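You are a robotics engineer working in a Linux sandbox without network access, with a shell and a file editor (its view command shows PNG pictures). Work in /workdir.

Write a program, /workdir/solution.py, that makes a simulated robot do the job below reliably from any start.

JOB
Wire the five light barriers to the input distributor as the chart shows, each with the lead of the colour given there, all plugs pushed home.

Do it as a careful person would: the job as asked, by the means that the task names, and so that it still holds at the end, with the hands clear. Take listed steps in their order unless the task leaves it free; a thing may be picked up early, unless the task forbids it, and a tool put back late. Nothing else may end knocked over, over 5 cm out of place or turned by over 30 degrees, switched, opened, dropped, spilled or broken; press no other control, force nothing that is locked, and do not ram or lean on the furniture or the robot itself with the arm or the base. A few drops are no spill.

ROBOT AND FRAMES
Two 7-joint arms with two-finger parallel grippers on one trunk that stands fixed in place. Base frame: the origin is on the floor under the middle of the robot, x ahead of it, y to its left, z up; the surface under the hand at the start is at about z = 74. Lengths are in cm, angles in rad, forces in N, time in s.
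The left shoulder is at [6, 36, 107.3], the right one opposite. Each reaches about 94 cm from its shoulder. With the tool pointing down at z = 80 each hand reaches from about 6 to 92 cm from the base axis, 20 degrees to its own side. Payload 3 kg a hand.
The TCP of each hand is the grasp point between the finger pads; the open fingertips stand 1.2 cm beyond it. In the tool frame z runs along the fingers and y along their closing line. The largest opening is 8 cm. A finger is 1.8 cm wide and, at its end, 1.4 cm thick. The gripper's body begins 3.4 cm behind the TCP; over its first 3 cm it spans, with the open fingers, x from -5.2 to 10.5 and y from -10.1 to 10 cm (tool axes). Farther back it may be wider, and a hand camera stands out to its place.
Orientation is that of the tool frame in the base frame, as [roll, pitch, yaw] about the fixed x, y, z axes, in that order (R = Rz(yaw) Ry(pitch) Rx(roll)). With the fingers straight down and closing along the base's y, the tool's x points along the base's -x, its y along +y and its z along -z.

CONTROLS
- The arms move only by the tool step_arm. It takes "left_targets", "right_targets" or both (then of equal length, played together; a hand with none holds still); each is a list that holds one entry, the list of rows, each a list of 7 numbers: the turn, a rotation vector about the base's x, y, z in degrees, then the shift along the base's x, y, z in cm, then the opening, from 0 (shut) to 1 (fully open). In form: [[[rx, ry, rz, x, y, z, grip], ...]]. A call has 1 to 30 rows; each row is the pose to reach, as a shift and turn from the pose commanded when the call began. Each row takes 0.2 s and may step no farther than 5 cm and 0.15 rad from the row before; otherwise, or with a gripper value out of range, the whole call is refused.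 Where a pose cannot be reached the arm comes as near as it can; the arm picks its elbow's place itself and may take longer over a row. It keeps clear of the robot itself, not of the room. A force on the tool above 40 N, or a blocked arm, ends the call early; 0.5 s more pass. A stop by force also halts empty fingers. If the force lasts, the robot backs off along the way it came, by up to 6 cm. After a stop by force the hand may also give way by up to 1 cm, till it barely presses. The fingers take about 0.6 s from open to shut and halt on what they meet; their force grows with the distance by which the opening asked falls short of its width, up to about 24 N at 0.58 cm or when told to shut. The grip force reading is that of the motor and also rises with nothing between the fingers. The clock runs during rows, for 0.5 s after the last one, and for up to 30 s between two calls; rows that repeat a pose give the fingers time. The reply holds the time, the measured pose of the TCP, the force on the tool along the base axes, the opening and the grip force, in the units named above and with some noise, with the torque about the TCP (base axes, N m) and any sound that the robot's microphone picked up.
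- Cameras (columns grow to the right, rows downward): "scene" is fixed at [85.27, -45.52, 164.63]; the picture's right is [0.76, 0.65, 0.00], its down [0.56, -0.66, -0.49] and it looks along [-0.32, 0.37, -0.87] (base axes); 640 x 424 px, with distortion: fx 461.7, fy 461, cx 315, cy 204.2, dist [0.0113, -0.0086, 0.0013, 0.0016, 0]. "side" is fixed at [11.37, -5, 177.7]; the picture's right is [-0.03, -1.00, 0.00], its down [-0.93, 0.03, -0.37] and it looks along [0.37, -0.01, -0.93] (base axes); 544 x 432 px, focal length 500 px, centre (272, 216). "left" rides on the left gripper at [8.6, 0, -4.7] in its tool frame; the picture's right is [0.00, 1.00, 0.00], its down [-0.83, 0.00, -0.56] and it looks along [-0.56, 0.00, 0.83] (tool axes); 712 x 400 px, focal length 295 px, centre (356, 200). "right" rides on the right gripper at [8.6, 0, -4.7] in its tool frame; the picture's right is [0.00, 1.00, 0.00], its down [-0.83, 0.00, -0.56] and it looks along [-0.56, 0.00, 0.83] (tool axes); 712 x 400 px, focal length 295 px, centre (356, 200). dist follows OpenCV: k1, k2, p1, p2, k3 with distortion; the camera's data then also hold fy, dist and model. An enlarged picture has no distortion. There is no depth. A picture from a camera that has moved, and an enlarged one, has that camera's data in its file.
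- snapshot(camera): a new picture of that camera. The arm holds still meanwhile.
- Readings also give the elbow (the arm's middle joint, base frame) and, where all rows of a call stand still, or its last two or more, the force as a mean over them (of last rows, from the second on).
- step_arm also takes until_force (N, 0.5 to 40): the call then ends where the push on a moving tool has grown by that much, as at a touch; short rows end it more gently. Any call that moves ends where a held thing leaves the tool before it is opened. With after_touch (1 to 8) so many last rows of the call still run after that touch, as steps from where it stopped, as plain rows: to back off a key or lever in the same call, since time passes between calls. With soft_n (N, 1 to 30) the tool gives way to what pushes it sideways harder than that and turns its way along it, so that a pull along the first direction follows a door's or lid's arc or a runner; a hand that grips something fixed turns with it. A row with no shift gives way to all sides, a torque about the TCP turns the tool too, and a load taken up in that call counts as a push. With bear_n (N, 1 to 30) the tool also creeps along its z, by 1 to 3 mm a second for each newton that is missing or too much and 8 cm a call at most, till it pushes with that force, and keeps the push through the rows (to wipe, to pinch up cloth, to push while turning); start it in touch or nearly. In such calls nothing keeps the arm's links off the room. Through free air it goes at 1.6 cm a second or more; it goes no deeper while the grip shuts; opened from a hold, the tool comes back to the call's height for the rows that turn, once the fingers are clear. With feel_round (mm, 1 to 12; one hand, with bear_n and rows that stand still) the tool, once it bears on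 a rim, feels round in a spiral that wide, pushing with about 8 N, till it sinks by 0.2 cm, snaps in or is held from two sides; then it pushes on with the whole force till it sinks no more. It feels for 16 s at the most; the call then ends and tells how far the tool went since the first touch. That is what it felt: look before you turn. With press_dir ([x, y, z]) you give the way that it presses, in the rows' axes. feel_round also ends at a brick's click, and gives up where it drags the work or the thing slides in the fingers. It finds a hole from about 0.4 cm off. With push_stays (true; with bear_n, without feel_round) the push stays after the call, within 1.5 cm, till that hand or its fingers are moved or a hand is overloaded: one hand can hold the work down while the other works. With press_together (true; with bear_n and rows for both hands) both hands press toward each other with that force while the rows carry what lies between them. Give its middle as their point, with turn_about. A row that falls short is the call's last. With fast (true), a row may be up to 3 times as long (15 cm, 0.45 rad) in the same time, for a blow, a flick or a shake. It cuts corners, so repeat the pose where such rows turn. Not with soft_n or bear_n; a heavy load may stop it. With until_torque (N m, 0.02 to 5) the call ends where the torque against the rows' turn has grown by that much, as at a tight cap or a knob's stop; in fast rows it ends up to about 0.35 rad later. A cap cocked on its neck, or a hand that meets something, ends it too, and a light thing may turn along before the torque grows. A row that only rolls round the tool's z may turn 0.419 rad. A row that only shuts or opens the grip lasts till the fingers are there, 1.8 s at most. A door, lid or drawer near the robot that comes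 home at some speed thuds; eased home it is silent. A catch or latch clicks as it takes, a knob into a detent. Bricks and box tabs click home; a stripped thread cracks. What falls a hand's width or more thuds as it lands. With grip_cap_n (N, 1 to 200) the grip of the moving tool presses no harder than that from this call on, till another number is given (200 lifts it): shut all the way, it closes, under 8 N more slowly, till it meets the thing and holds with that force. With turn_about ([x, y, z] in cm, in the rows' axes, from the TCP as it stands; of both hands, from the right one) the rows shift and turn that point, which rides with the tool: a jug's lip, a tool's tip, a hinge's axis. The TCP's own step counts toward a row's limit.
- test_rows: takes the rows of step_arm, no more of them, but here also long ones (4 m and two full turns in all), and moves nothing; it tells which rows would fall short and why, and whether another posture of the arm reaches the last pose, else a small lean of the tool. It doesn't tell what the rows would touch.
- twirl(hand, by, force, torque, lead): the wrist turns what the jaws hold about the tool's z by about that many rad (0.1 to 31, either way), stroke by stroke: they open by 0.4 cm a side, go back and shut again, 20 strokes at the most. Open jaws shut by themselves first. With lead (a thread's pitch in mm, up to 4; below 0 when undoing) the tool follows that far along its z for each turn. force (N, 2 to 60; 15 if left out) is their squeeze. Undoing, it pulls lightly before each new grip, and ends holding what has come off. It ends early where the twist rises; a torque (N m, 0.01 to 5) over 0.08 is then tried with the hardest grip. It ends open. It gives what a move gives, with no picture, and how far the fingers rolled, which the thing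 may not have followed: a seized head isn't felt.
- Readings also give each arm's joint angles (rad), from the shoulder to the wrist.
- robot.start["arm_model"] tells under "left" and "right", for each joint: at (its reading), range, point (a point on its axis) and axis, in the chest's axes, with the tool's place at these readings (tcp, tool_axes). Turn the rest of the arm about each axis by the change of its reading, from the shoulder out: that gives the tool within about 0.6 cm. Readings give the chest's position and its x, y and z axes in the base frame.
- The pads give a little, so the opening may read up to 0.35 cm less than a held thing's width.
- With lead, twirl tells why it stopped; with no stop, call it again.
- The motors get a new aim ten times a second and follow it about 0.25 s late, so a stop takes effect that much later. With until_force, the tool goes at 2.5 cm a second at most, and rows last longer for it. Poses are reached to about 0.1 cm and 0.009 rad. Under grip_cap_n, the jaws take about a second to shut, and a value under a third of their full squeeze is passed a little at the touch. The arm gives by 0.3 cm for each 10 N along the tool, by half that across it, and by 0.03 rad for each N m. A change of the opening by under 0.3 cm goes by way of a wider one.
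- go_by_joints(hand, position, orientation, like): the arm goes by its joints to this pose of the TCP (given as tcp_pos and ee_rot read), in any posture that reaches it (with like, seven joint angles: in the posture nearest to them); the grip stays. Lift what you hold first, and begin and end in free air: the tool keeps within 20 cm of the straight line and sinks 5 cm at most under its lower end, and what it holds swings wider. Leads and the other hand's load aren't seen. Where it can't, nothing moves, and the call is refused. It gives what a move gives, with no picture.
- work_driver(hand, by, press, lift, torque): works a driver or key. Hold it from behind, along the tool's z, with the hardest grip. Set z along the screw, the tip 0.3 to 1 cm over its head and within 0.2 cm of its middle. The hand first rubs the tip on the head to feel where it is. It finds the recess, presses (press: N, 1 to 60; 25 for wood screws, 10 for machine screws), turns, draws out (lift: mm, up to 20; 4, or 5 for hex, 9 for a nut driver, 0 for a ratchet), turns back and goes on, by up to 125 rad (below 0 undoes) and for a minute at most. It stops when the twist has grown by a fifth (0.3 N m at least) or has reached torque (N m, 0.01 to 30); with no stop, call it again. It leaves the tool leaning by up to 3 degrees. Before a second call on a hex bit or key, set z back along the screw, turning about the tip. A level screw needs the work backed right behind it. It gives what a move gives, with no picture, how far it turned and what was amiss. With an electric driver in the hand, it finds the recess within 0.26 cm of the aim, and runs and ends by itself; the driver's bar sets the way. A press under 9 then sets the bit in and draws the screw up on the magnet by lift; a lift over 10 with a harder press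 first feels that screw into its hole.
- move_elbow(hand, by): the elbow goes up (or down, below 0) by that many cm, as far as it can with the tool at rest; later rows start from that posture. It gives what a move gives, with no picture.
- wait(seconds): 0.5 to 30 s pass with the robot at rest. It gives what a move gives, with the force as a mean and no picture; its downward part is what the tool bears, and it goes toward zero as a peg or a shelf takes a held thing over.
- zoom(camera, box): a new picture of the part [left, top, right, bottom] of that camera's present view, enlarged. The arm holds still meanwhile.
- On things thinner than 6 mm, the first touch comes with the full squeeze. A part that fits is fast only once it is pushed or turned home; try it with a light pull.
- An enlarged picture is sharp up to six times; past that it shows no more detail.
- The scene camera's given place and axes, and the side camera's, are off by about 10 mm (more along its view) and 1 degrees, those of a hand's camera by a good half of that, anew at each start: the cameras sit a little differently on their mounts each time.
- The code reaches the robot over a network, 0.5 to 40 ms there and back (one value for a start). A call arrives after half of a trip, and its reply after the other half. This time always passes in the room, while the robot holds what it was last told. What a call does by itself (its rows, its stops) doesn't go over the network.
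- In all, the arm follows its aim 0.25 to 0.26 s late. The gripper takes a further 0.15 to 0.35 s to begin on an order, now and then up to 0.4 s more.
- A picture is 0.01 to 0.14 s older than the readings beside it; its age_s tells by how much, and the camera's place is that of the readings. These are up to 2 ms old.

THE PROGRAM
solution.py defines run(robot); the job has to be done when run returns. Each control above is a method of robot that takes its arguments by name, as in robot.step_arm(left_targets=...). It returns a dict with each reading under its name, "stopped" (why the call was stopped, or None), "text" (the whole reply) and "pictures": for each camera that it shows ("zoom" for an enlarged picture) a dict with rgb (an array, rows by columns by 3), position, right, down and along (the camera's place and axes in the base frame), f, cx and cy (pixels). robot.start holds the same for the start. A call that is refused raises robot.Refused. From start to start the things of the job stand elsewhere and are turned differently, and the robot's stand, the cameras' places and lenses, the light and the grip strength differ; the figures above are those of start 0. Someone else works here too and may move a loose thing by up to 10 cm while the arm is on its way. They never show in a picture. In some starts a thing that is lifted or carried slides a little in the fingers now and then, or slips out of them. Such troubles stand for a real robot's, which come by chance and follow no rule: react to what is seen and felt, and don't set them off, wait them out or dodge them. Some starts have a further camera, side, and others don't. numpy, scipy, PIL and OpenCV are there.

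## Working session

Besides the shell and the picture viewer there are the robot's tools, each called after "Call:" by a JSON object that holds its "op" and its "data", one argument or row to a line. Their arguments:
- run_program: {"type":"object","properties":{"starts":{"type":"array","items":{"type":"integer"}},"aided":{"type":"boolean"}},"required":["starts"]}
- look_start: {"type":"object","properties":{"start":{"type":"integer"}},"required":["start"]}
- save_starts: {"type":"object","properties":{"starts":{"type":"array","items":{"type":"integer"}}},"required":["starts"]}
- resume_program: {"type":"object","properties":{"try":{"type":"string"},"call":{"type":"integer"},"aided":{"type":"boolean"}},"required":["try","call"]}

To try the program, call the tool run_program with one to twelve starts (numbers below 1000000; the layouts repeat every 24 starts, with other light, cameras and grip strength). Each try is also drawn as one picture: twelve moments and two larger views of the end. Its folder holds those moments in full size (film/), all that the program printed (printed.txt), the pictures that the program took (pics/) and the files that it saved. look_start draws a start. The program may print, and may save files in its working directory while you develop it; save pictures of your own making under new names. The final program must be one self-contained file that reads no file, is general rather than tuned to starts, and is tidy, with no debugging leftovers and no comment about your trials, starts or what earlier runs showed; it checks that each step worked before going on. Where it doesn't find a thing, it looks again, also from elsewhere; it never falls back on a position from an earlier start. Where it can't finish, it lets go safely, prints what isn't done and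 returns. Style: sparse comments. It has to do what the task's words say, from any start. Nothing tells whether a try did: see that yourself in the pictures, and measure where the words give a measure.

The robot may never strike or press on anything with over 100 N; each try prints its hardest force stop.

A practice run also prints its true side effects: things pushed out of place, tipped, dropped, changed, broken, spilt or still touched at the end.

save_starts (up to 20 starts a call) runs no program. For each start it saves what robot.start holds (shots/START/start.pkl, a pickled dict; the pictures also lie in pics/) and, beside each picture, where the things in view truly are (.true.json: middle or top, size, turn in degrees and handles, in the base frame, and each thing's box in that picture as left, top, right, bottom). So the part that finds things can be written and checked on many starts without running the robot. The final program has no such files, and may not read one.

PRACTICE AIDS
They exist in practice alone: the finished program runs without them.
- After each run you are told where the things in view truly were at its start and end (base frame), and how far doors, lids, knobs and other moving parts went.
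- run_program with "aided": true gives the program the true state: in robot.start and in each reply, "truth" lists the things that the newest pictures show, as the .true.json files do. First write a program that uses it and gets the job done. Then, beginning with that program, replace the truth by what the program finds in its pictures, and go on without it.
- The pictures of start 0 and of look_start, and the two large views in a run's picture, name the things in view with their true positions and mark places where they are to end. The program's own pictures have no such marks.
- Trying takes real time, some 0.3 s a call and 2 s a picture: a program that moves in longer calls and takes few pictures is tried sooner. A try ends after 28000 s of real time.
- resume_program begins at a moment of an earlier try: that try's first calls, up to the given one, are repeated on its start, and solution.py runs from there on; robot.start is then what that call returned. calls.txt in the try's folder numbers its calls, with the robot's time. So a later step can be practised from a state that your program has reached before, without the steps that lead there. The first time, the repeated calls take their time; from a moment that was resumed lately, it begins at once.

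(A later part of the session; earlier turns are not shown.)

```bash
cd /workdir; wc -l src/*.py; cat src/a_head.py src/m_robot.py
```

```text
  147 src/a_head.py
  114 src/b_sockets.py
  108 src/c_reading.py
   49 src/d_bench.py
  171 src/e_plugs.py
  129 src/f_layout.py
  140 src/g_grasps.py
  268 src/h_plans.py
  122 src/m_robot.py
  367 src/p_job.py
   10 src/z_run.py
 1625 total
"""Wires five light barriers to the input distributor as the wiring chart shows."""
import collections
import contextlib
import itertools
import math
import re

import cv2
import numpy as np
from numpy.lib.stride_tricks import sliding_window_view
from scipy import ndimage
from scipy.optimize import least_squares, minimize
from scipy.sparse import csgraph, csr_matrix
from scipy.spatial.transform import Rotation

# Lengths are in cm, angles in degrees unless named otherwise.
TABLE = 74.0
SOCKET_HEIGHT = 4.15
RING_RADIUS = 0.88
MAX_OPENING = 8.0
CAMERA_PLACE = np.array([8.6, 0.0, -4.7])
CAMERA_TILT = 34.2
HANDS = ('left', 'right')
SIDE = {'left': 1, 'right': -1}
UP = np.array([0.0, 0.0, 1.0])
FINGERS_DOWN = np.diag([-1.0, 1.0, -1.0])


def turn(axis, degrees):
    return Rotation.from_euler(axis, degrees, degrees=True).as_matrix()


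def tool_axes(angles):
    """Fingers down, turned by (yaw, pitch, roll): the camera looks toward yaw, pitch lowers its gaze."""
    return turn('ZYX', angles) @ FINGERS_DOWN


def heading(yaw):
    return np.stack([np.cos(np.radians(yaw)), np.sin(np.radians(yaw)), np.zeros(np.shape(yaw))], axis=-1)


def yaw_of(vector):
    return np.degrees(np.arctan2(vector[..., 1], vector[..., 0]))


def flat_distance(a, b):
    return np.linalg.norm((np.asarray(a) - b)[..., :2], axis=-1)


def distance_to(points, course):
    return flat_distance(np.asarray(points)[..., None, :], course).min(axis=-1)


def other_hand(hand):
    return HANDS[hand == 'left']


def beyond(value, limit):
    return np.maximum(value - limit, 0)


def combinations(*values):
    return np.array(list(itertools.product(*values)), float)


def wrap(degrees):
    return (degrees + 180.0) % 360.0 - 180.0


def unit(vector):
    return vector / np.linalg.norm(vector, axis=-1, keepdims=True)


def box_corners(origin, axes, *spans):
    return origin + combinations(*spans) @ np.transpose(axes)


def fill_hull(image, pixels, value):
    hull = cv2.convexHull(np.round(np.clip(pixels, -9999, 9999) * 16).astype(np.int32))
    cv2.fillConvexPoly(image, hull, value, shift=4)


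class Pose:
    def __init__(self, place, yaw=0.0, pitch=0.0, roll=0.0):
        self.place, self.angles = np.array(place, float), np.array([yaw, pitch, roll], float)
        self.axes = tool_axes(self.angles)

    def shifted(self, shift):
        return Pose(self.place + shift, *self.angles)

    def toward(self, other, part):
        return Pose(self.place + part * (other.place - self.place), *self.angles + part * (other.angles - self.angles))

    def raised_to(self, height):
        return Pose([*self.place[:2], TABLE + height], *self.angles)


class View:
    """A hand camera's picture; `mount` (turn in rad, shift) corrects its stated place, `pads` stand in it."""

    def __init__(self, picture, mount=None, pads=()):
        mount = np.zeros(6) if mount is None else mount
        stated = np.column_stack([picture['right'], picture['down'], picture['along']])
        self.picture, self.pads = picture, pads
        self.axes = stated @ Rotation.from_rotvec(mount[:3]).as_matrix()
        self.place = np.asarray(picture['position']) + stated @ mount[3:]
        self.f = picture['f']
        self.centre = np.array([picture['cx'], picture['cy']]) - 0.5
        self.rgb = picture['rgb']

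    def project(self, points):
        local = (np.asarray(points) - self.place) @ self.axes
        return self.centre + self.f * local[..., :2] / np.maximum(local[..., 2:], 1e-3)

    def ray(self, pixels):
        xy = (np.asarray(pixels, float) - self.centre) / self.f
        return unit(np.concatenate([xy, np.ones_like(xy[..., :1])], -1) @ self.axes.T)

    def on_plane(self, pixels, point, normal):
        rays = self.ray(pixels)
        return self.place + rays * (((point - self.place) @ normal) / (rays @ normal))[..., None]

    def shows(self, points, margin=2):
        uv = self.project(points)
        height, width = self.rgb.shape[:2]
        return ((uv[..., 0] > margin) & (uv[..., 0] < width - 1 - margin)
                & (uv[..., 1] > margin) & (uv[..., 1] < height - 1 - margin))

    def covered_by(self, solids):
        mask = np.zeros(self.rgb.shape[:2], np.uint8)
        for corners in solids:
            if ((corners - self.place) @ self.axes[:, 2]).min() > 1:
                fill_hull(mask, self.project(corners), 1)
        return mask > 0

    def sample(self, points, image=None):
        """The picture's values at a 2-d grid of points."""
        uv = np.clip(self.project(points), -9, 9999).astype(np.float32)
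        image = self.rgb if image is None else image
        return cv2.remap(image.astype(np.float32), uv[..., 0], uv[..., 1], cv2.INTER_LINEAR,
                         borderMode=cv2.BORDER_REPLICATE)


def grid(origin, row_axis, rows, column_axis, columns):
    return (np.asarray(origin) + np.asarray(rows)[:, None, None] * row_axis
            + np.asarray(columns)[None, :, None] * column_axis)



# ---------------------------------------------------------------- arms

class Mishap(Exception):
    """A step didn't work."""


class Arms:
    """Moves the hands to poses in the base frame and takes calibrated pictures."""

    def __init__(self, robot):
        self.robot = robot
        self.reply = robot.start
        self.grip = {hand: min(1.0, robot.start[hand + '_grip_width'] / MAX_OPENING) for hand in HANDS}
        self.yaws = dict.fromkeys(HANDS, 0.0)
        self.mounts = {hand: np.zeros(6) for hand in HANDS}
        self.sounds = set()

    def pose(self, hand):
        axes = Rotation.from_euler('xyz', self.reply[hand + '_ee_rot']).as_matrix()
        yaw, pitch, roll = Rotation.from_matrix(axes @ FINGERS_DOWN).as_euler('ZYX', degrees=True)
        return Pose(self.reply[hand + '_tcp_pos'], self.yaws[hand] + wrap(yaw - self.yaws[hand]), pitch, roll)

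    def force(self, hand):
        return np.array(self.reply[hand + '_ft_force'], float)

    def opening(self, hand):
        return self.reply[hand + '_grip_width']

    def listen(self, reply):
        for line in reply['text'].splitlines():
            if line.startswith('heard'):
                self.sounds.update(re.findall('[a-z]+', line))
        return reply

    def send(self, rows, **options):
        self.reply = self.listen(self.robot.step_arm(**{hand + '_targets': [rows[hand]] for hand in rows}, **options))
        self.yaws = {hand: self.pose(hand).angles[0] for hand in HANDS}
        return self.reply['stopped']

    def straighten(self, hand):
        """Brings an elbow that has wandered to the side, where the walls are, back over its arm."""
        joints = self.reply[hand + '_joint angles']
        if abs(joints[2]) > 0.2 and self.pose(hand).place[2] > TABLE + 9:
            upright = [joints[0] + joints[2], joints[1], 0, joints[3], 0, joints[5],
                       joints[6] + joints[4] * math.cos(joints[5])]
            with contextlib.suppress(self.robot.Refused):
                self.reply = self.listen(self.robot.go_by_joints(hand=hand, position=self.reply[hand + '_tcp_pos'],
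                                                                 orientation=self.reply[hand + '_ee_rot'], like=upright))

    def waypoints(self, hand, goals, step):
        poses = [self.pose(hand)]
        for goal in goals:
            last = poses[-1]
            count = math.ceil(max(1, math.dist(goal.place, last.place) / step,
                                  np.linalg.norm(goal.angles - last.angles) / 7.2))
            poses += [last.toward(goal, part) for part in np.arange(1, count + 1) / count]
        return poses

    def move_both(self, paths, step=4.0, rest=0, **options):
        """Takes each hand through its list of poses, both in the same time; returns why they stopped, if they did."""
        for hand, goals in paths.items():
            if flat_distance(goals[-1].place, self.pose(hand).place) > 7:
                self.straighten(hand)
        plans = {hand: self.waypoints(hand, goals, step) for hand, goals in paths.items()}
        count = max(map(len, plans.values()))
        plans = {hand: [poses[int(at)].toward(poses[math.ceil(at)], at % 1) for at in np.linspace(0, len(poses) - 1, count)]
                 + poses[-1:] * rest for hand, poses in plans.items()}
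        for first in range(0, count + rest - 1, 22):
            rows = {hand: [[*Rotation.from_matrix(pose.axes @ poses[first].axes.T).as_rotvec(degrees=True).tolist(),
                            *(pose.place - poses[first].place).tolist(), self.grip[hand]]
                           for pose in poses[first + 1:first + 23]] for hand, poses in plans.items()}
            if self.send(rows, **options):
                break
        return self.reply['stopped']

    def move(self, hand, *goals, **options):
        return self.move_both({hand: goals}, **options)

    def miss(self, hand, goal):
        """How far the hand is from a pose, a degree counting as 0.1 cm."""
        pose = self.pose(hand)
        return max(math.dist(pose.place, goal.place), 0.1 * np.abs(pose.angles - goal.angles).max())

    def reach(self, hand, *goals, within=1.0, **options):
        """Moves, and corrects what is left of the way; raises Mishap if the hand doesn't get there."""
        stopped = self.move(hand, *goals, **options)
        for _ in range(3):
            if stopped or self.miss(hand, goals[-1]) < within:
                break
            stopped = self.move(hand, goals[-1])
        if stopped or self.miss(hand, goals[-1]) > within + 0.3:
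            raise Mishap(stopped or f'the {hand} hand fell short')

    def set_opening(self, hand, opening):
        self.grip[hand] = opening / MAX_OPENING
        self.stay(hand, 1)

    def stay(self, hand, rows, **options):
        return self.send({hand: [[0, 0, 0, 0, 0, 0, self.grip[hand]]] * rows}, **options)

    def look(self, hand):
        pose, inner = self.pose(hand), self.opening(hand) / 2 - 0.15
        pads = [box_corners(pose.place, pose.axes, (-1.2, 1.2), (side * inner, side * (inner + 2)), (-2, 1.45))
                for side in (-1, 1)]
        return View(self.listen(self.robot.snapshot(camera=hand))['pictures'][hand], self.mounts[hand], pads)

    def look_closely(self, hand, view, points):
        """An enlarged picture of the part of `view` that holds the points."""
        height, width = view.rgb.shape[:2]
        uv = view.project(np.reshape(points, (-1, 3)))
        size = np.array([width, height]) * np.clip((np.ptp(uv, axis=0) / [width, height]).max(), 1 / 6, 1)
        corner = np.clip((uv.min(0) + uv.max(0) - size) / 2, 0, [width, height] - size)
        box = [int(v) for v in (*corner, *(corner + size))]
        return View(self.robot.zoom(camera=hand, box=box)['pictures']['zoom'], self.mounts[hand])


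def viewing_pose(point, distance, *angles):
    """The hand's pose, at these angles, from which its camera sees the point at that distance."""
    gaze = np.array([-math.sin(math.radians(CAMERA_TILT + 4)), 0, math.cos(math.radians(CAMERA_TILT + 4))])
    return Pose(point - tool_axes(angles) @ (CAMERA_PLACE + distance * gaze), *angles)
```

```bash
cd /workdir; cat src/p_job.py src/z_run.py dev/dbg.py
```

```text
# ---------------------------------------------------------------- the job

TRAVEL_HEIGHT = 10.0
HOME_GAP = 0.22
MOST_STEPS = 45
# Yaw, pitch, roll and distance of the views from which the sockets and the cameras' mounts are measured.
MEASURING_VIEWS = ((0, -15, 0, 30), (28, -8, 0, 23), (0, 0, 16, 22), (-28, -8, 0, 23), (0, 4, -16, 22), (0, -15, 0, 20))
# Inward, outward, height and pitch of the hands for a look at the leads; later ones are for a second look.
SURVEY_VIEWS = ((-20, 22, 34, 10), (-17, 30, 27, 18), (-22, 15, 28, 4))


class Job:
    def __init__(self, robot):
        self.arms = Arms(robot)
        self.bench = self.layout = None
        self.sockets = {}
        self.seated, self.proud, self.spoilt, self.held = [], [], [], []
        self.attempts = collections.Counter()

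    def bench_pose(self, hand, inward, outward, height, pitch=0.0):
        return Pose(self.bench.world([inward, SIDE[hand] * outward, height]), self.bench.yaw, pitch)

    def look_from(self, poses):
        self.arms.move_both({hand: [pose] for hand, pose in poses.items()}, rest=2)
        return {hand: self.arms.look(hand) for hand in poses}

    def find_devices(self):
        """Both rows of sockets, each under the name of the hand on its side, and the barriers' hand."""
        rows = {}
        for ahead, aside, height in ((50, -3, 102), (42, -3, 108), (58, -3, 104), (48, 8, 108), (48, -14, 108)):
            views = self.look_from({hand: Pose([ahead, aside + 16 * SIDE[hand], height], 0, -14) for hand in HANDS})
            for blue, hands in ((True, HANDS), (False, HANDS[::-1])):
                for hand in hands:
                    rows[blue] = rows.get(blue) or find_row(views[hand], blue)
            if all(rows.values()):
                blue_left = bool(rows[True].centre[1] > rows[False].centre[1])
                return {'left': rows[blue_left], 'right': rows[not blue_left]}, HANDS[not blue_left]
        raise Mishap('the light barriers and the distributor were not both found')

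    def measure_devices(self, rows):
        """Measures the sockets and the cameras' mounts together; returns each row's sockets by number."""
        arms, sightings, numbered = self.arms, [], dict.fromkeys(HANDS)
        for count, (yaw, pitch, roll, distance) in enumerate(MEASURING_VIEWS * 2, 1):
            views = self.look_from({hand: viewing_pose(row.centre, distance, row.yaw + yaw, pitch, roll)
                                    for hand, row in rows.items()})
            for hand, index in itertools.product(HANDS, range(5)):
                pixel = ring_pixel(views[hand], rows[hand], rows[hand].sockets[index])
                if pixel is not None:
                    sightings.append((hand, views[hand].picture, index, pixel))
            rows, arms.mounts, error = adjust(sightings, rows, arms.mounts)
            if count < len(MEASURING_VIEWS) or error > 0.4:
                continue
            for hand, row in rows.items():
                if numbered[hand] is None:
                    labels = box_corners(row.centre, turn('z', row.yaw), [0], (-3 * row.pitch, 3 * row.pitch), (-2, 4))
                    numbered[hand] = read_labels(arms.look_closely(hand, views[hand], labels), row)
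            if (all(order is not None for order in numbered.values())
                    and all(sum(sighting[0] == hand for sighting in sightings) >= 22 for hand in HANDS)):
                self.bench = Bench(rows)
                return {hand: rows[hand].sockets[numbered[hand]] for hand in HANDS}
        raise Mishap('the sockets could not be measured and their labels read')

    def read_wiring(self):
        bench = self.bench
        board = grid(bench.world([13, 0, 0]), bench.axes @ [0.47, 0, 0.88], np.arange(36, -9, -0.07),
                     bench.axes[:, 1], np.arange(30, -30, -0.07))
        for place in ((-10, 14, 42, -18), (-5, 15, 46, -8), (-16, 16, 36, -26)):
            for hand, view in self.look_from({hand: self.bench_pose(hand, *place) for hand in HANDS}).items():
                zoomed = self.arms.look_closely(hand, view, board[60:-60:20, 40:-40:20])
                wiring = read_chart(zoomed, board) or read_chart(view, board)
                if wiring:
                    return wiring
        raise Mishap('the wiring chart could not be read')

    def prepare(self):
        rows, barrier_hand = self.find_devices()
        numbered = self.measure_devices(rows)
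        for colour, (barrier, port) in self.read_wiring().items():
            self.sockets[colour] = {}
            for hand, row in self.bench.rows.items():
                index, letter = (barrier, 'B') if hand == barrier_hand else (port, 'X')
                self.sockets[colour][hand] = Socket(f'{letter}{index + 1}', colour, numbered[hand][index], row.inward)

    def survey(self):
        views = []
        self.arms.grip = dict.fromkeys(HANDS, 1.0)
        for place in SURVEY_VIEWS:
            views += self.look_from({hand: self.bench_pose(hand, *place) for hand in HANDS}).values()
            self.layout = Layout(self.bench, views, self.seated)
            if not self.layout.missing():
                break
        return views

    def look_down_on(self, hand, point):
        """A view from as straight above the point as the arm allows, which shows raised cables in their true place."""
        inward, leftward, _ = self.bench.local(point)
        for back, pitch in itertools.product((0, 3, 6, 10, 15), (18, 12)):
            camera = self.bench.world([min(inward, -4) - back, np.clip(leftward, -38, 35), 20])
            angles = np.array([self.bench.yaw, pitch - 1.5 * back, 0])
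            pose = Pose(camera - tool_axes(angles) @ CAMERA_PLACE, *angles)
            if arm_strain(hand, pose.place, angles)[0] < np.inf:
                break
        self.bring(hand, pose, within=3.0)
        return self.arms.look(hand)

    def choose_step(self):
        """Plans from a survey, then again with a close look at the place that the best step would grasp."""
        views, studied = self.survey(), []
        while True:
            self.layout.guess_missing()
            handled = {colour for colour, _, _ in self.attempts}
            step = min(possible_steps(self.layout, self.sockets, self.spoilt, handled), default=None,
                       key=lambda step: step.cost + 3 * self.attempts[step.key])
            place = step and step.grasp.plug.middle
            if not step or len(studied) > 3 or any(flat_distance(place, other) < 4 for other in studied):
                return step
            studied.append(place)
            views.append(self.look_down_on(step.grasp.hand, place))
            self.layout = Layout(self.bench, views, self.seated)

    def holds(self, grasp):
        least, most = (0.08, 0.75) if grasp.on_cable else (1.05, 1.75)
        return self.arms.grip[grasp.hand] == 0 and least < self.arms.opening(grasp.hand) < most

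    def carry(self, grasp, *goals, step=3.0, **options):
        """Moves what the hand holds; once leads are plugged in, a snag ends the move."""
        self.arms.reach(grasp.hand, *goals, step=step, **({'until_force': 5} if self.seated else {}), **options)
        if not self.holds(grasp):
            raise Mishap('the lead slipped out of the fingers')

    def bring(self, hand, *goals, within=0.3):
        """Takes one hand to its work and the other, unless it holds something, out of the way."""
        other = other_hand(hand)
        parking = {other: [self.bench_pose(other, -24, 33, 32)]} if self.arms.grip[other] else {}
        self.arms.move_both({hand: goals, **parking}, rest=1)
        self.arms.reach(hand, goals[-1], within=within)

    def lower(self, hand, pose):
        """Comes down gently on the pose; returns by how much something kept the hand above it."""
        arms = self.arms
        arms.reach(hand, pose.shifted(2 * UP), within=0.08)
        slowing = [pose.shifted(height * UP) for height in (0.65, 0.45, 0.3, 0.2, 0.1, 0.04, 0)]
        touched = arms.move(hand, *slowing, step=0.3, until_force=4)
        if not touched and arms.pose(hand).place[2] > pose.place[2] + 0.07:
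            touched = arms.move(hand, pose, step=0.05, until_force=4)
        if touched:
            arms.move(hand, arms.pose(hand).shifted(0.06 * UP))
        return arms.pose(hand).place[2] - pose.place[2]

    def pick(self, grasp):
        arms, hand, plug = self.arms, grasp.hand, grasp.plug
        hover = grasp.taking_pose().raised_to(TRAVEL_HEIGHT)
        arms.grip[hand] = grasp.opening / MAX_OPENING
        self.bring(hand, hover.raised_to(TRAVEL_HEIGHT + 3), hover)
        if not grasp.on_cable and not grasp.tangled:
            seen = Matcher(Evidence(arms.look(hand), self.bench), plug).fit(plug, step=0.3)
            if seen.quality < 0.45 * plug.quality or math.dist(seen.middle, plug.middle) > 1.0:
                raise Mishap(f'the {plug.colour} plug is no longer where it was')
        grasp.depth += self.lower(hand, grasp.taking_pose())
        if grasp.depth > (1.17 if grasp.on_cable else 1.12):
            raise Mishap('the fingers landed on something')
        arms.set_opening(hand, 0)
        if not self.holds(grasp):
            raise Mishap('the fingers did not close on the lead')
        self.held.append(grasp)

    def let_go(self, hand, opening=2.6):
        arms = self.arms
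        if arms.grip[hand] == 0:
            arms.set_opening(hand, opening)
        pose = arms.pose(hand)
        if pose.place[2] < TABLE + TRAVEL_HEIGHT + 3:
            arms.move(hand, pose.raised_to(TRAVEL_HEIGHT + 4), step=2.5)

    def lift(self, grasp):
        here = self.arms.pose(grasp.hand)
        if here.place[2] < TABLE + TRAVEL_HEIGHT - 1:
            self.carry(grasp, here.raised_to(TRAVEL_HEIGHT), step=2.0)

    def lay_down(self, grasp, pose):
        """Comes down nose first, which draws the cable straight."""
        self.lift(grasp)
        self.carry(grasp, grasp.short_of(pose, 4).raised_to(TRAVEL_HEIGHT))
        self.carry(grasp, pose.shifted(2 * UP), step=1.5)
        self.lower(grasp.hand, pose)

    def slide(self, grasp, pose):
        """Moves a plug out from among cables, close over the table so that none is lifted with it."""
        here = self.arms.pose(grasp.hand)
        height = here.place[2] - TABLE + 0.6
        self.carry(grasp, here.raised_to(height), pose.raised_to(height), step=1.0)
        self.arms.move(grasp.hand, pose, step=0.1, until_force=4)

    def drag(self, grasp, tow):
        yaw, pitch, roll = self.arms.pose(grasp.hand).angles
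        start, end = (Pose(place, np.clip(yaw, *yaw_of(place - SHOULDERS[grasp.hand]) + np.array([-95, 95])), pitch, roll)
                      for place in (tow.start, tow.end))
        self.lift(grasp)
        self.carry(grasp, start.raised_to(max(TRAVEL_HEIGHT, start.place[2] - TABLE)), start)
        self.carry(grasp, end, step=1.5)

    def spread(self, first, tow):
        """Drags the lead's other plug into the open, takes that with the other hand and puts the lead down straight."""
        arms, hand = self.arms, other_hand(first.hand)
        self.drag(first, tow)
        self.carry(first, arms.pose(first.hand).shifted(-4 * UP))
        seen = Layout(self.bench, [self.look_down_on(hand, tow.plug.middle)], self.seated)
        towed = min((plug for plug in seen.loose if plug.colour == first.plug.colour), default=None,
                    key=lambda plug: flat_distance(plug.middle, tow.plug.middle))
        first.refuge = plan_laying(self.layout, first, towed or tow.plug, first.hand)[0]
        second = towed and plug_grasp(seen, hand, towed)
        if not second or second.tangled:
            raise Mishap(f'the other {first.plug.colour} plug did not come free')
        self.pick(second)
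        self.lift(second)
        poses = dict(zip(self.held, plan_spreading(self.layout, self.held)))
        arms.move_both({grasp.hand: [grasp.short_of(pose, 3).raised_to(14)] for grasp, pose in poses.items()}, step=2.5)
        if arms.reply['stopped'] or not all(map(self.holds, poses)):
            raise Mishap('the lead was not carried across')
        arms.move_both({grasp.hand: [pose.shifted(2 * UP)] for grasp, pose in poses.items()}, step=1.5)
        for grasp, pose in poses.items():
            self.lower(grasp.hand, pose)

    def push_home(self, grasp, socket, force):
        """Feels the held plug into its socket from just before it; returns how far it sank after the first touch."""
        arms, hand, home = self.arms, grasp.hand, grasp.seating_pose(socket)
        arms.sounds.discard('snap')
        arms.move(hand, home.shifted(-0.3 * socket.direction), step=0.2, until_force=2)
        touch = arms.pose(hand).place
        arms.stay(hand, 4, bear_n=force, feel_round=6, press_dir=socket.direction.tolist())
        if 'snap' not in arms.sounds and (home.place - arms.pose(hand).place) @ socket.direction < 0.6:
            arms.stay(hand, 8, bear_n=19, press_dir=socket.direction.tolist())
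        return (arms.pose(hand).place - touch) @ socket.direction

    def seat(self, grasp, socket):
        def before(distance):
            return grasp.short_of(grasp.seating_pose(socket), NOSE_LENGTH + distance)

        arms, hand, pitch = self.arms, grasp.hand, grasp.pitch
        self.lift(grasp)
        self.carry(grasp, before(11).raised_to(TRAVEL_HEIGHT))
        self.carry(grasp, before(2.6).raised_to(TRAVEL_HEIGHT - 2), before(2.6), step=2.0)
        for force in (15, 17, 18):
            self.carry(grasp, before(1.1), within=0.06, step=0.7)
            sank = self.push_home(grasp, socket, force)
            if 'snap' in arms.sounds and self.holds(grasp):
                self.seated.append(socket)
                return
            here = arms.pose(hand)
            arms.move(hand, grasp.short_of(here, 2), step=0.5, until_force=14)
            if sank > 0.3:
                # A plug that has tilted in the fingers finds the hole at another height of the hand, and jams there.
                drop = grasp.seating_pose(socket).place[2] - here.place[2]
                grasp.pitch = min(grasp.pitch + math.degrees(drop / grasp.along), pitch + 12, 8)
        self.carry(grasp, before(4))
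        grasp.pitch = pitch
        grasp.refuge = plan_laying(self.layout, grasp, self.layout.other_end(grasp.plug), hand)[0]
        raise Mishap(f'the {socket.colour} plug did not snap into {socket.name}')

    def press_in(self, hand, socket, gap):
        """Takes hold of a plug that stands in its socket and pushes it as far as it goes."""
        arms = self.arms
        pitch = next(iter(seating_pitches(hand, socket)), SEATING_PITCHES[-1])
        grasp = Grasp(hand, socket.moved(-gap), 3.7, 0, pitch, 0, 0.6, 2.4)
        pose = grasp.taking_pose()
        arms.grip[hand] = grasp.opening / MAX_OPENING
        self.bring(hand, pose.shifted(-4 * socket.direction).raised_to(TRAVEL_HEIGHT + 2), pose.shifted(3 * UP))
        if self.lower(hand, pose) < 0.4:
            arms.set_opening(hand, 0)
            if self.holds(grasp):
                arms.stay(hand, 10, bear_n=15, press_dir=socket.direction.tolist())
        self.let_go(hand)

    def perform(self, step):
        """Tells whether the step went as planned."""
        grasp, self.held = step.grasp, []
        try:
            self.pick(grasp)
            if step.socket:
                self.seat(grasp, step.socket)
            elif step.pose:
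                (self.slide if grasp.tangled else self.lay_down)(grasp, step.pose)
            elif grasp.on_cable:
                self.drag(grasp, step.tow)
                self.lower(grasp.hand, self.arms.pose(grasp.hand).raised_to(1.6))
            else:
                self.spread(grasp, step.tow)
            return True
        except Mishap as mishap:
            print(f'Trying again: {mishap}.')
            self.spoilt.append(grasp.plug.middle)
            for held in reversed(self.held):
                self.put_back(held)
            return False
        finally:
            self.attempts[step.key] += 1
            for hand in HANDS:
                self.let_go(hand)

    def put_back(self, grasp):
        """Lays what the hand still holds in its refuge, or where it came from, or failing that straight down."""
        arms, hand = self.arms, grasp.hand
        if all(held.hand == hand for held in self.held):
            self.let_go(other_hand(hand))
        try:
            if self.holds(grasp) and arms.pose(hand).place[2] > TABLE + 3:
                self.bring(hand, arms.pose(hand))
                self.lay_down(grasp, grasp.refuge or grasp.taking_pose().shifted(0.1 * UP))
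        except Mishap:
            if self.holds(grasp):
                arms.move(hand, arms.pose(hand).raised_to(2.0), step=0.3, until_force=4)
        self.let_go(hand)

    def gaps(self):
        """For each hand and socket that shows its plug, how far that stands out from home."""
        self.arms.grip, gaps = dict.fromkeys(HANDS, 1.0), {}
        for back, aside in ((2, 0), (4, 3), (1, -2)):
            views = self.look_from({hand: Pose(row.centre + self.bench.axes @ [-back, aside, 17], row.yaw)
                                    for hand, row in self.bench.rows.items()})
            for hand, view in views.items():
                evidence = Evidence(view, self.bench)
                for socket in (sockets[hand] for sockets in self.sockets.values()):
                    if (gap := gap_at(evidence, socket)) is not None:
                        gaps.setdefault((hand, socket), gap)
            if {socket for _, socket in gaps} >= set(self.seated):
                break
        return gaps

    def inspect(self):
        """Finds which plugs are in their sockets, presses in those that may not be home and tells if all ten are."""
        for last in (False, False, True):
            gaps = self.gaps()
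            self.proud = [(hand, socket, gap) for (hand, socket), gap in gaps.items()
                          if gap > HOME_GAP or socket not in self.seated]
            self.seated = [socket for _, socket in gaps]
            self.arms.sounds.clear()
            if last or not self.proud:
                break
            for hand, socket, gap in self.proud:
                self.press_in(hand, socket, gap)
        return len(self.seated) == 10 and not self.proud

    def wire(self):
        idle = 0
        for _ in range(MOST_STEPS):
            try:
                step = len(self.seated) < 10 and self.choose_step()
                smooth = step and self.perform(step) and 'pop' not in self.arms.sounds
                idle = 0 if step else idle + 1
                if not smooth and self.inspect() or idle > 3:
                    return
            except Mishap as mishap:
                print(f'Trying again: {mishap}.')
                for hand in HANDS:
                    self.let_go(hand)

    def finish(self):
        for hand in HANDS:
            self.let_go(hand)
        if self.bench:
            self.arms.move_both({hand: [self.bench_pose(hand, -22, 26, 30)] for hand in HANDS})
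        home = set(self.seated) - {socket for _, socket, _ in self.proud}
        undone = [f'{socket.colour} lead to {socket.name}' for sockets in self.sockets.values()
                  for socket in sockets.values() if socket not in home]
        print('All ten plugs are home.' if len(home) == 10 else f'Not done: {", ".join(undone) or "all wiring"}.')


def run(robot):
    job = Job(robot)
    try:
        job.prepare()
        job.wire()
    except (Mishap, robot.Refused) as reason:
        print(f'Stopped: {reason}.')
    job.finish()


import pickle, time, traceback, os
LIMIT = 28
RESUME = None
AIDED = False
TRACK = []
import builtins
LOG = []
def print(*a):
    LOG.append(' '.join(map(str, a)))
    with open('log.txt', 'a') as f: f.write(LOG[-1] + '\n')
def _f(job, p): return '(%.1f %.1f %.1f)' % tuple(job.bench.local(p))
class Stop(Exception): pass
class Dbg(Job):
    n = 0
    def __init__(self, robot):
        super().__init__(robot)
        self.calls = 0
        job = self
        class R:
            start = robot.start; Refused = robot.Refused
            def __getattr__(s, name):
                def call(**kw):
                    r = getattr(robot, name)(**kw); job.calls += 1
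                    extra = [l for l in r['text'].split('\n') if l.startswith(('heard', 'the left', 'the right')) or 'short' in l]
                    if name == 'step_arm' and (r['stopped'] or extra) and 'heard: snap' not in extra and not (kw.get('until_force') == 2 and 'as much' in (r['stopped'] or '') and len(extra) == 0):
                        h = 'left' if 'left_targets' in kw else 'right'
                        print('   #%d' % job.calls, h[0], [k for k in kw if 'targets' not in k], r[h + '_tcp_pos'], r[h + '_ft_force'], r[h + '_grip_width'], (r['stopped'] or '')[8:75], [e.replace('tool went since the first touch','')[:110] for e in extra if not e.startswith('stopped')])
                    job.last = r
                    if 'left_elbow' in r: TRACK.append((job.calls, name, r['clock'], {h: (r[h + '_joint angles'], r[h + '_elbow'], r[h + '_tcp_pos'], r[h + '_ee_rot']) for h in HANDS}))
                    return r
                return call
        self.arms.robot = R()
    def state(self):
        pickle.dump(dict(rows={h: (r.centre, r.yaw, r.pitch) for h, r in self.bench.rows.items()}, mounts=self.arms.mounts,
                         seated=[s.name for s in self.seated], calls=self.calls), open('state%03d.pkl' % self.calls, 'wb'))
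    def show(self, tag):
        L = self.layout
        print(tag, '#%d t=%.0f' % (self.calls, self.arms.reply['clock']), ' '.join('%s(%.0f,%.0f,%.0f|%.2f)' % (p.colour[:3], *self.bench.local(p.middle)[:2], p.yaw, p.quality) for p in sorted(L.loose, key=lambda p: p.colour)), 'MISSING %s' % L.missing() if L.missing() else '')
    def survey(self):
        self.state()
        v = super().survey(); self.show('SURVEY')
        return v
    def look_down_on(self, hand, point):
        v = super().look_down_on(hand, point); print('   close #%d' % self.calls, _f(self, point), 'from', _f(self, v.place))
        return v
    def choose_step(self):
        st = super().choose_step()
        if not st: self.show('NO STEP')
        self.n += 1
        if LIMIT and self.n > LIMIT: raise Stop()
        return st
    def perform(self, st):
        g = st.grasp
        print('STEP %.1f %s %s %s s%.1f k%.0f p%.0f r%.0f d%.2f c%.1f' % (st.cost, '/'.join(st.key), st.socket.name if st.socket else '', _f(self, g.plug.middle), g.along, g.skew, g.pitch, g.roll, g.depth, g.cost)
              + (' tow %s>%s rest %s' % (_f(self, st.tow[0]), _f(self, st.tow[1]), _f(self, st.tow[2].middle)) if st.tow else '') + (' to %s %.0f' % (_f(self, st.pose.place), st.pose.angles[0]) if st.pose else ''))
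        return super().perform(st)
    def lower(self, hand, pose):
        r = super().lower(hand, pose)
        if abs(r) > 0.12: print('   lower #%d left %.2f' % (self.calls, r))
        return r
    def truth_held(self, grasp, tag):
        if not AIDED or grasp.on_cable: return
        r = self.arms.robot.snapshot(camera=grasp.hand); pose = self.arms.pose(grasp.hand)
        ts = [t for t in (r.get('truth') or []) if t['name'] == grasp.plug.colour + ' plug']
        if not ts: print('   truth', tag, 'none'); return
        t = min(ts, key=lambda t: math.dist(t['centre'], pose.place))
        sign = 1 if abs(grasp.skew) < 90 else -1
        want = pose.place + grasp.depth * pose.axes[:, 2] + sign * (grasp.along - 2.65) * heading(pose.angles[0])
        e = (np.array(t['centre']) - want) @ turn('z', pose.angles[0])
        print('   truth %s err %.2f %.2f %.2f tilt %s span %s w %.2f' % (tag, *e, t['tilt'], t['foot_top_z'], self.arms.opening(grasp.hand)))
    def pick(self, g):
        if self.held: print('   second', _f(self, g.plug.middle), 'yaw %.0f s%.1f k%.0f p%.0f r%.0f d%.2f c%.1f' % (g.plug.yaw, g.along, g.skew, g.pitch, g.roll, g.depth, g.cost))
        super().pick(g)
    def push_home(self, grasp, socket, force):
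        self.truth_held(grasp, 'before')
        t = self.arms.reply['clock']
        r = super().push_home(grasp, socket, force)
        print('   push #%d' % self.calls, 'snap' in self.arms.sounds, 'sank %.2f' % r, 'off', np.round(self.arms.pose(grasp.hand).place - grasp.seating_pose(socket).place, 2), 'w', self.arms.opening(grasp.hand), 'pitch %.1f' % grasp.pitch)
        return r
    def gaps(self):
        self.state()
        judge = Matcher.judge; out = []
        def spy(m, plug):
            s = judge(m, plug); out.append('%.2f' % s.quality); return s
        Matcher.judge = spy
        g = super().gaps(); Matcher.judge = judge
        print('GAPS #%d' % self.calls, ' '.join('%s %.2f' % (s.name, v) for (h, s), v in g.items()), '| least q', min([o for o in out if float(o) > 0.1] or ['-']))
        return g
    def press_in(self, hand, socket, gap):
        print('PRESS_IN', socket.name, gap); super().press_in(hand, socket, gap)
def run(robot):
    global AIDED; AIDED = 'truth' in robot.start
    np.set_printoptions(precision=2, suppress=True, linewidth=200)
    job = Dbg(robot)
    try:
        if RESUME:
            job.calls = RESUME['calls']; job.arms.mounts = {h: np.array(m) for h, m in RESUME['mounts'].items()}
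            job.bench = Bench({h: Row(*v) for h, v in RESUME['rows'].items()})
            for colour, ks in {'yellow': (0, 1), 'green': (1, 3), 'blue': (2, 0), 'red': (3, 4), 'black': (4, 2)}.items():
                job.sockets[colour] = {}
                for h, k, l in zip(HANDS, ks, 'BX'):
                    row = job.bench.rows[h]; s = Socket(l + str(k + 1), colour, row.sockets[k], row.inward)
                    job.sockets[colour][h] = s
                    if s.name in RESUME['seated']: job.seated.append(s)
        else:
            job.prepare()
        job.wire()
    except (Mishap, Stop, robot.Refused) as reason:
        print(f'Stopped: {reason}.')
    except Exception:
        traceback.print_exc(); print(traceback.format_exc())
    job.finish()
    pickle.dump(TRACK, open('track.pkl', 'wb'))
    builtins.print(' '.join(l.split()[2].replace('/left/', '<').replace('/right/', '>') for l in LOG if l.startswith('STEP') and '/seat' not in l), '| seats', sum(l.startswith('STEP') and '/seat' in l for l in LOG), 'pushes', sum(l.startswith('   push') for l in LOG), 'leant', sum('leant' in l for l in LOG))
    for l in LOG:
        if l.startswith(('Trying', 'Stopped', 'Not done', 'All ten', 'PRESS', 'Traceback', 'NO STEP')): builtins.print(l[:400])
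```

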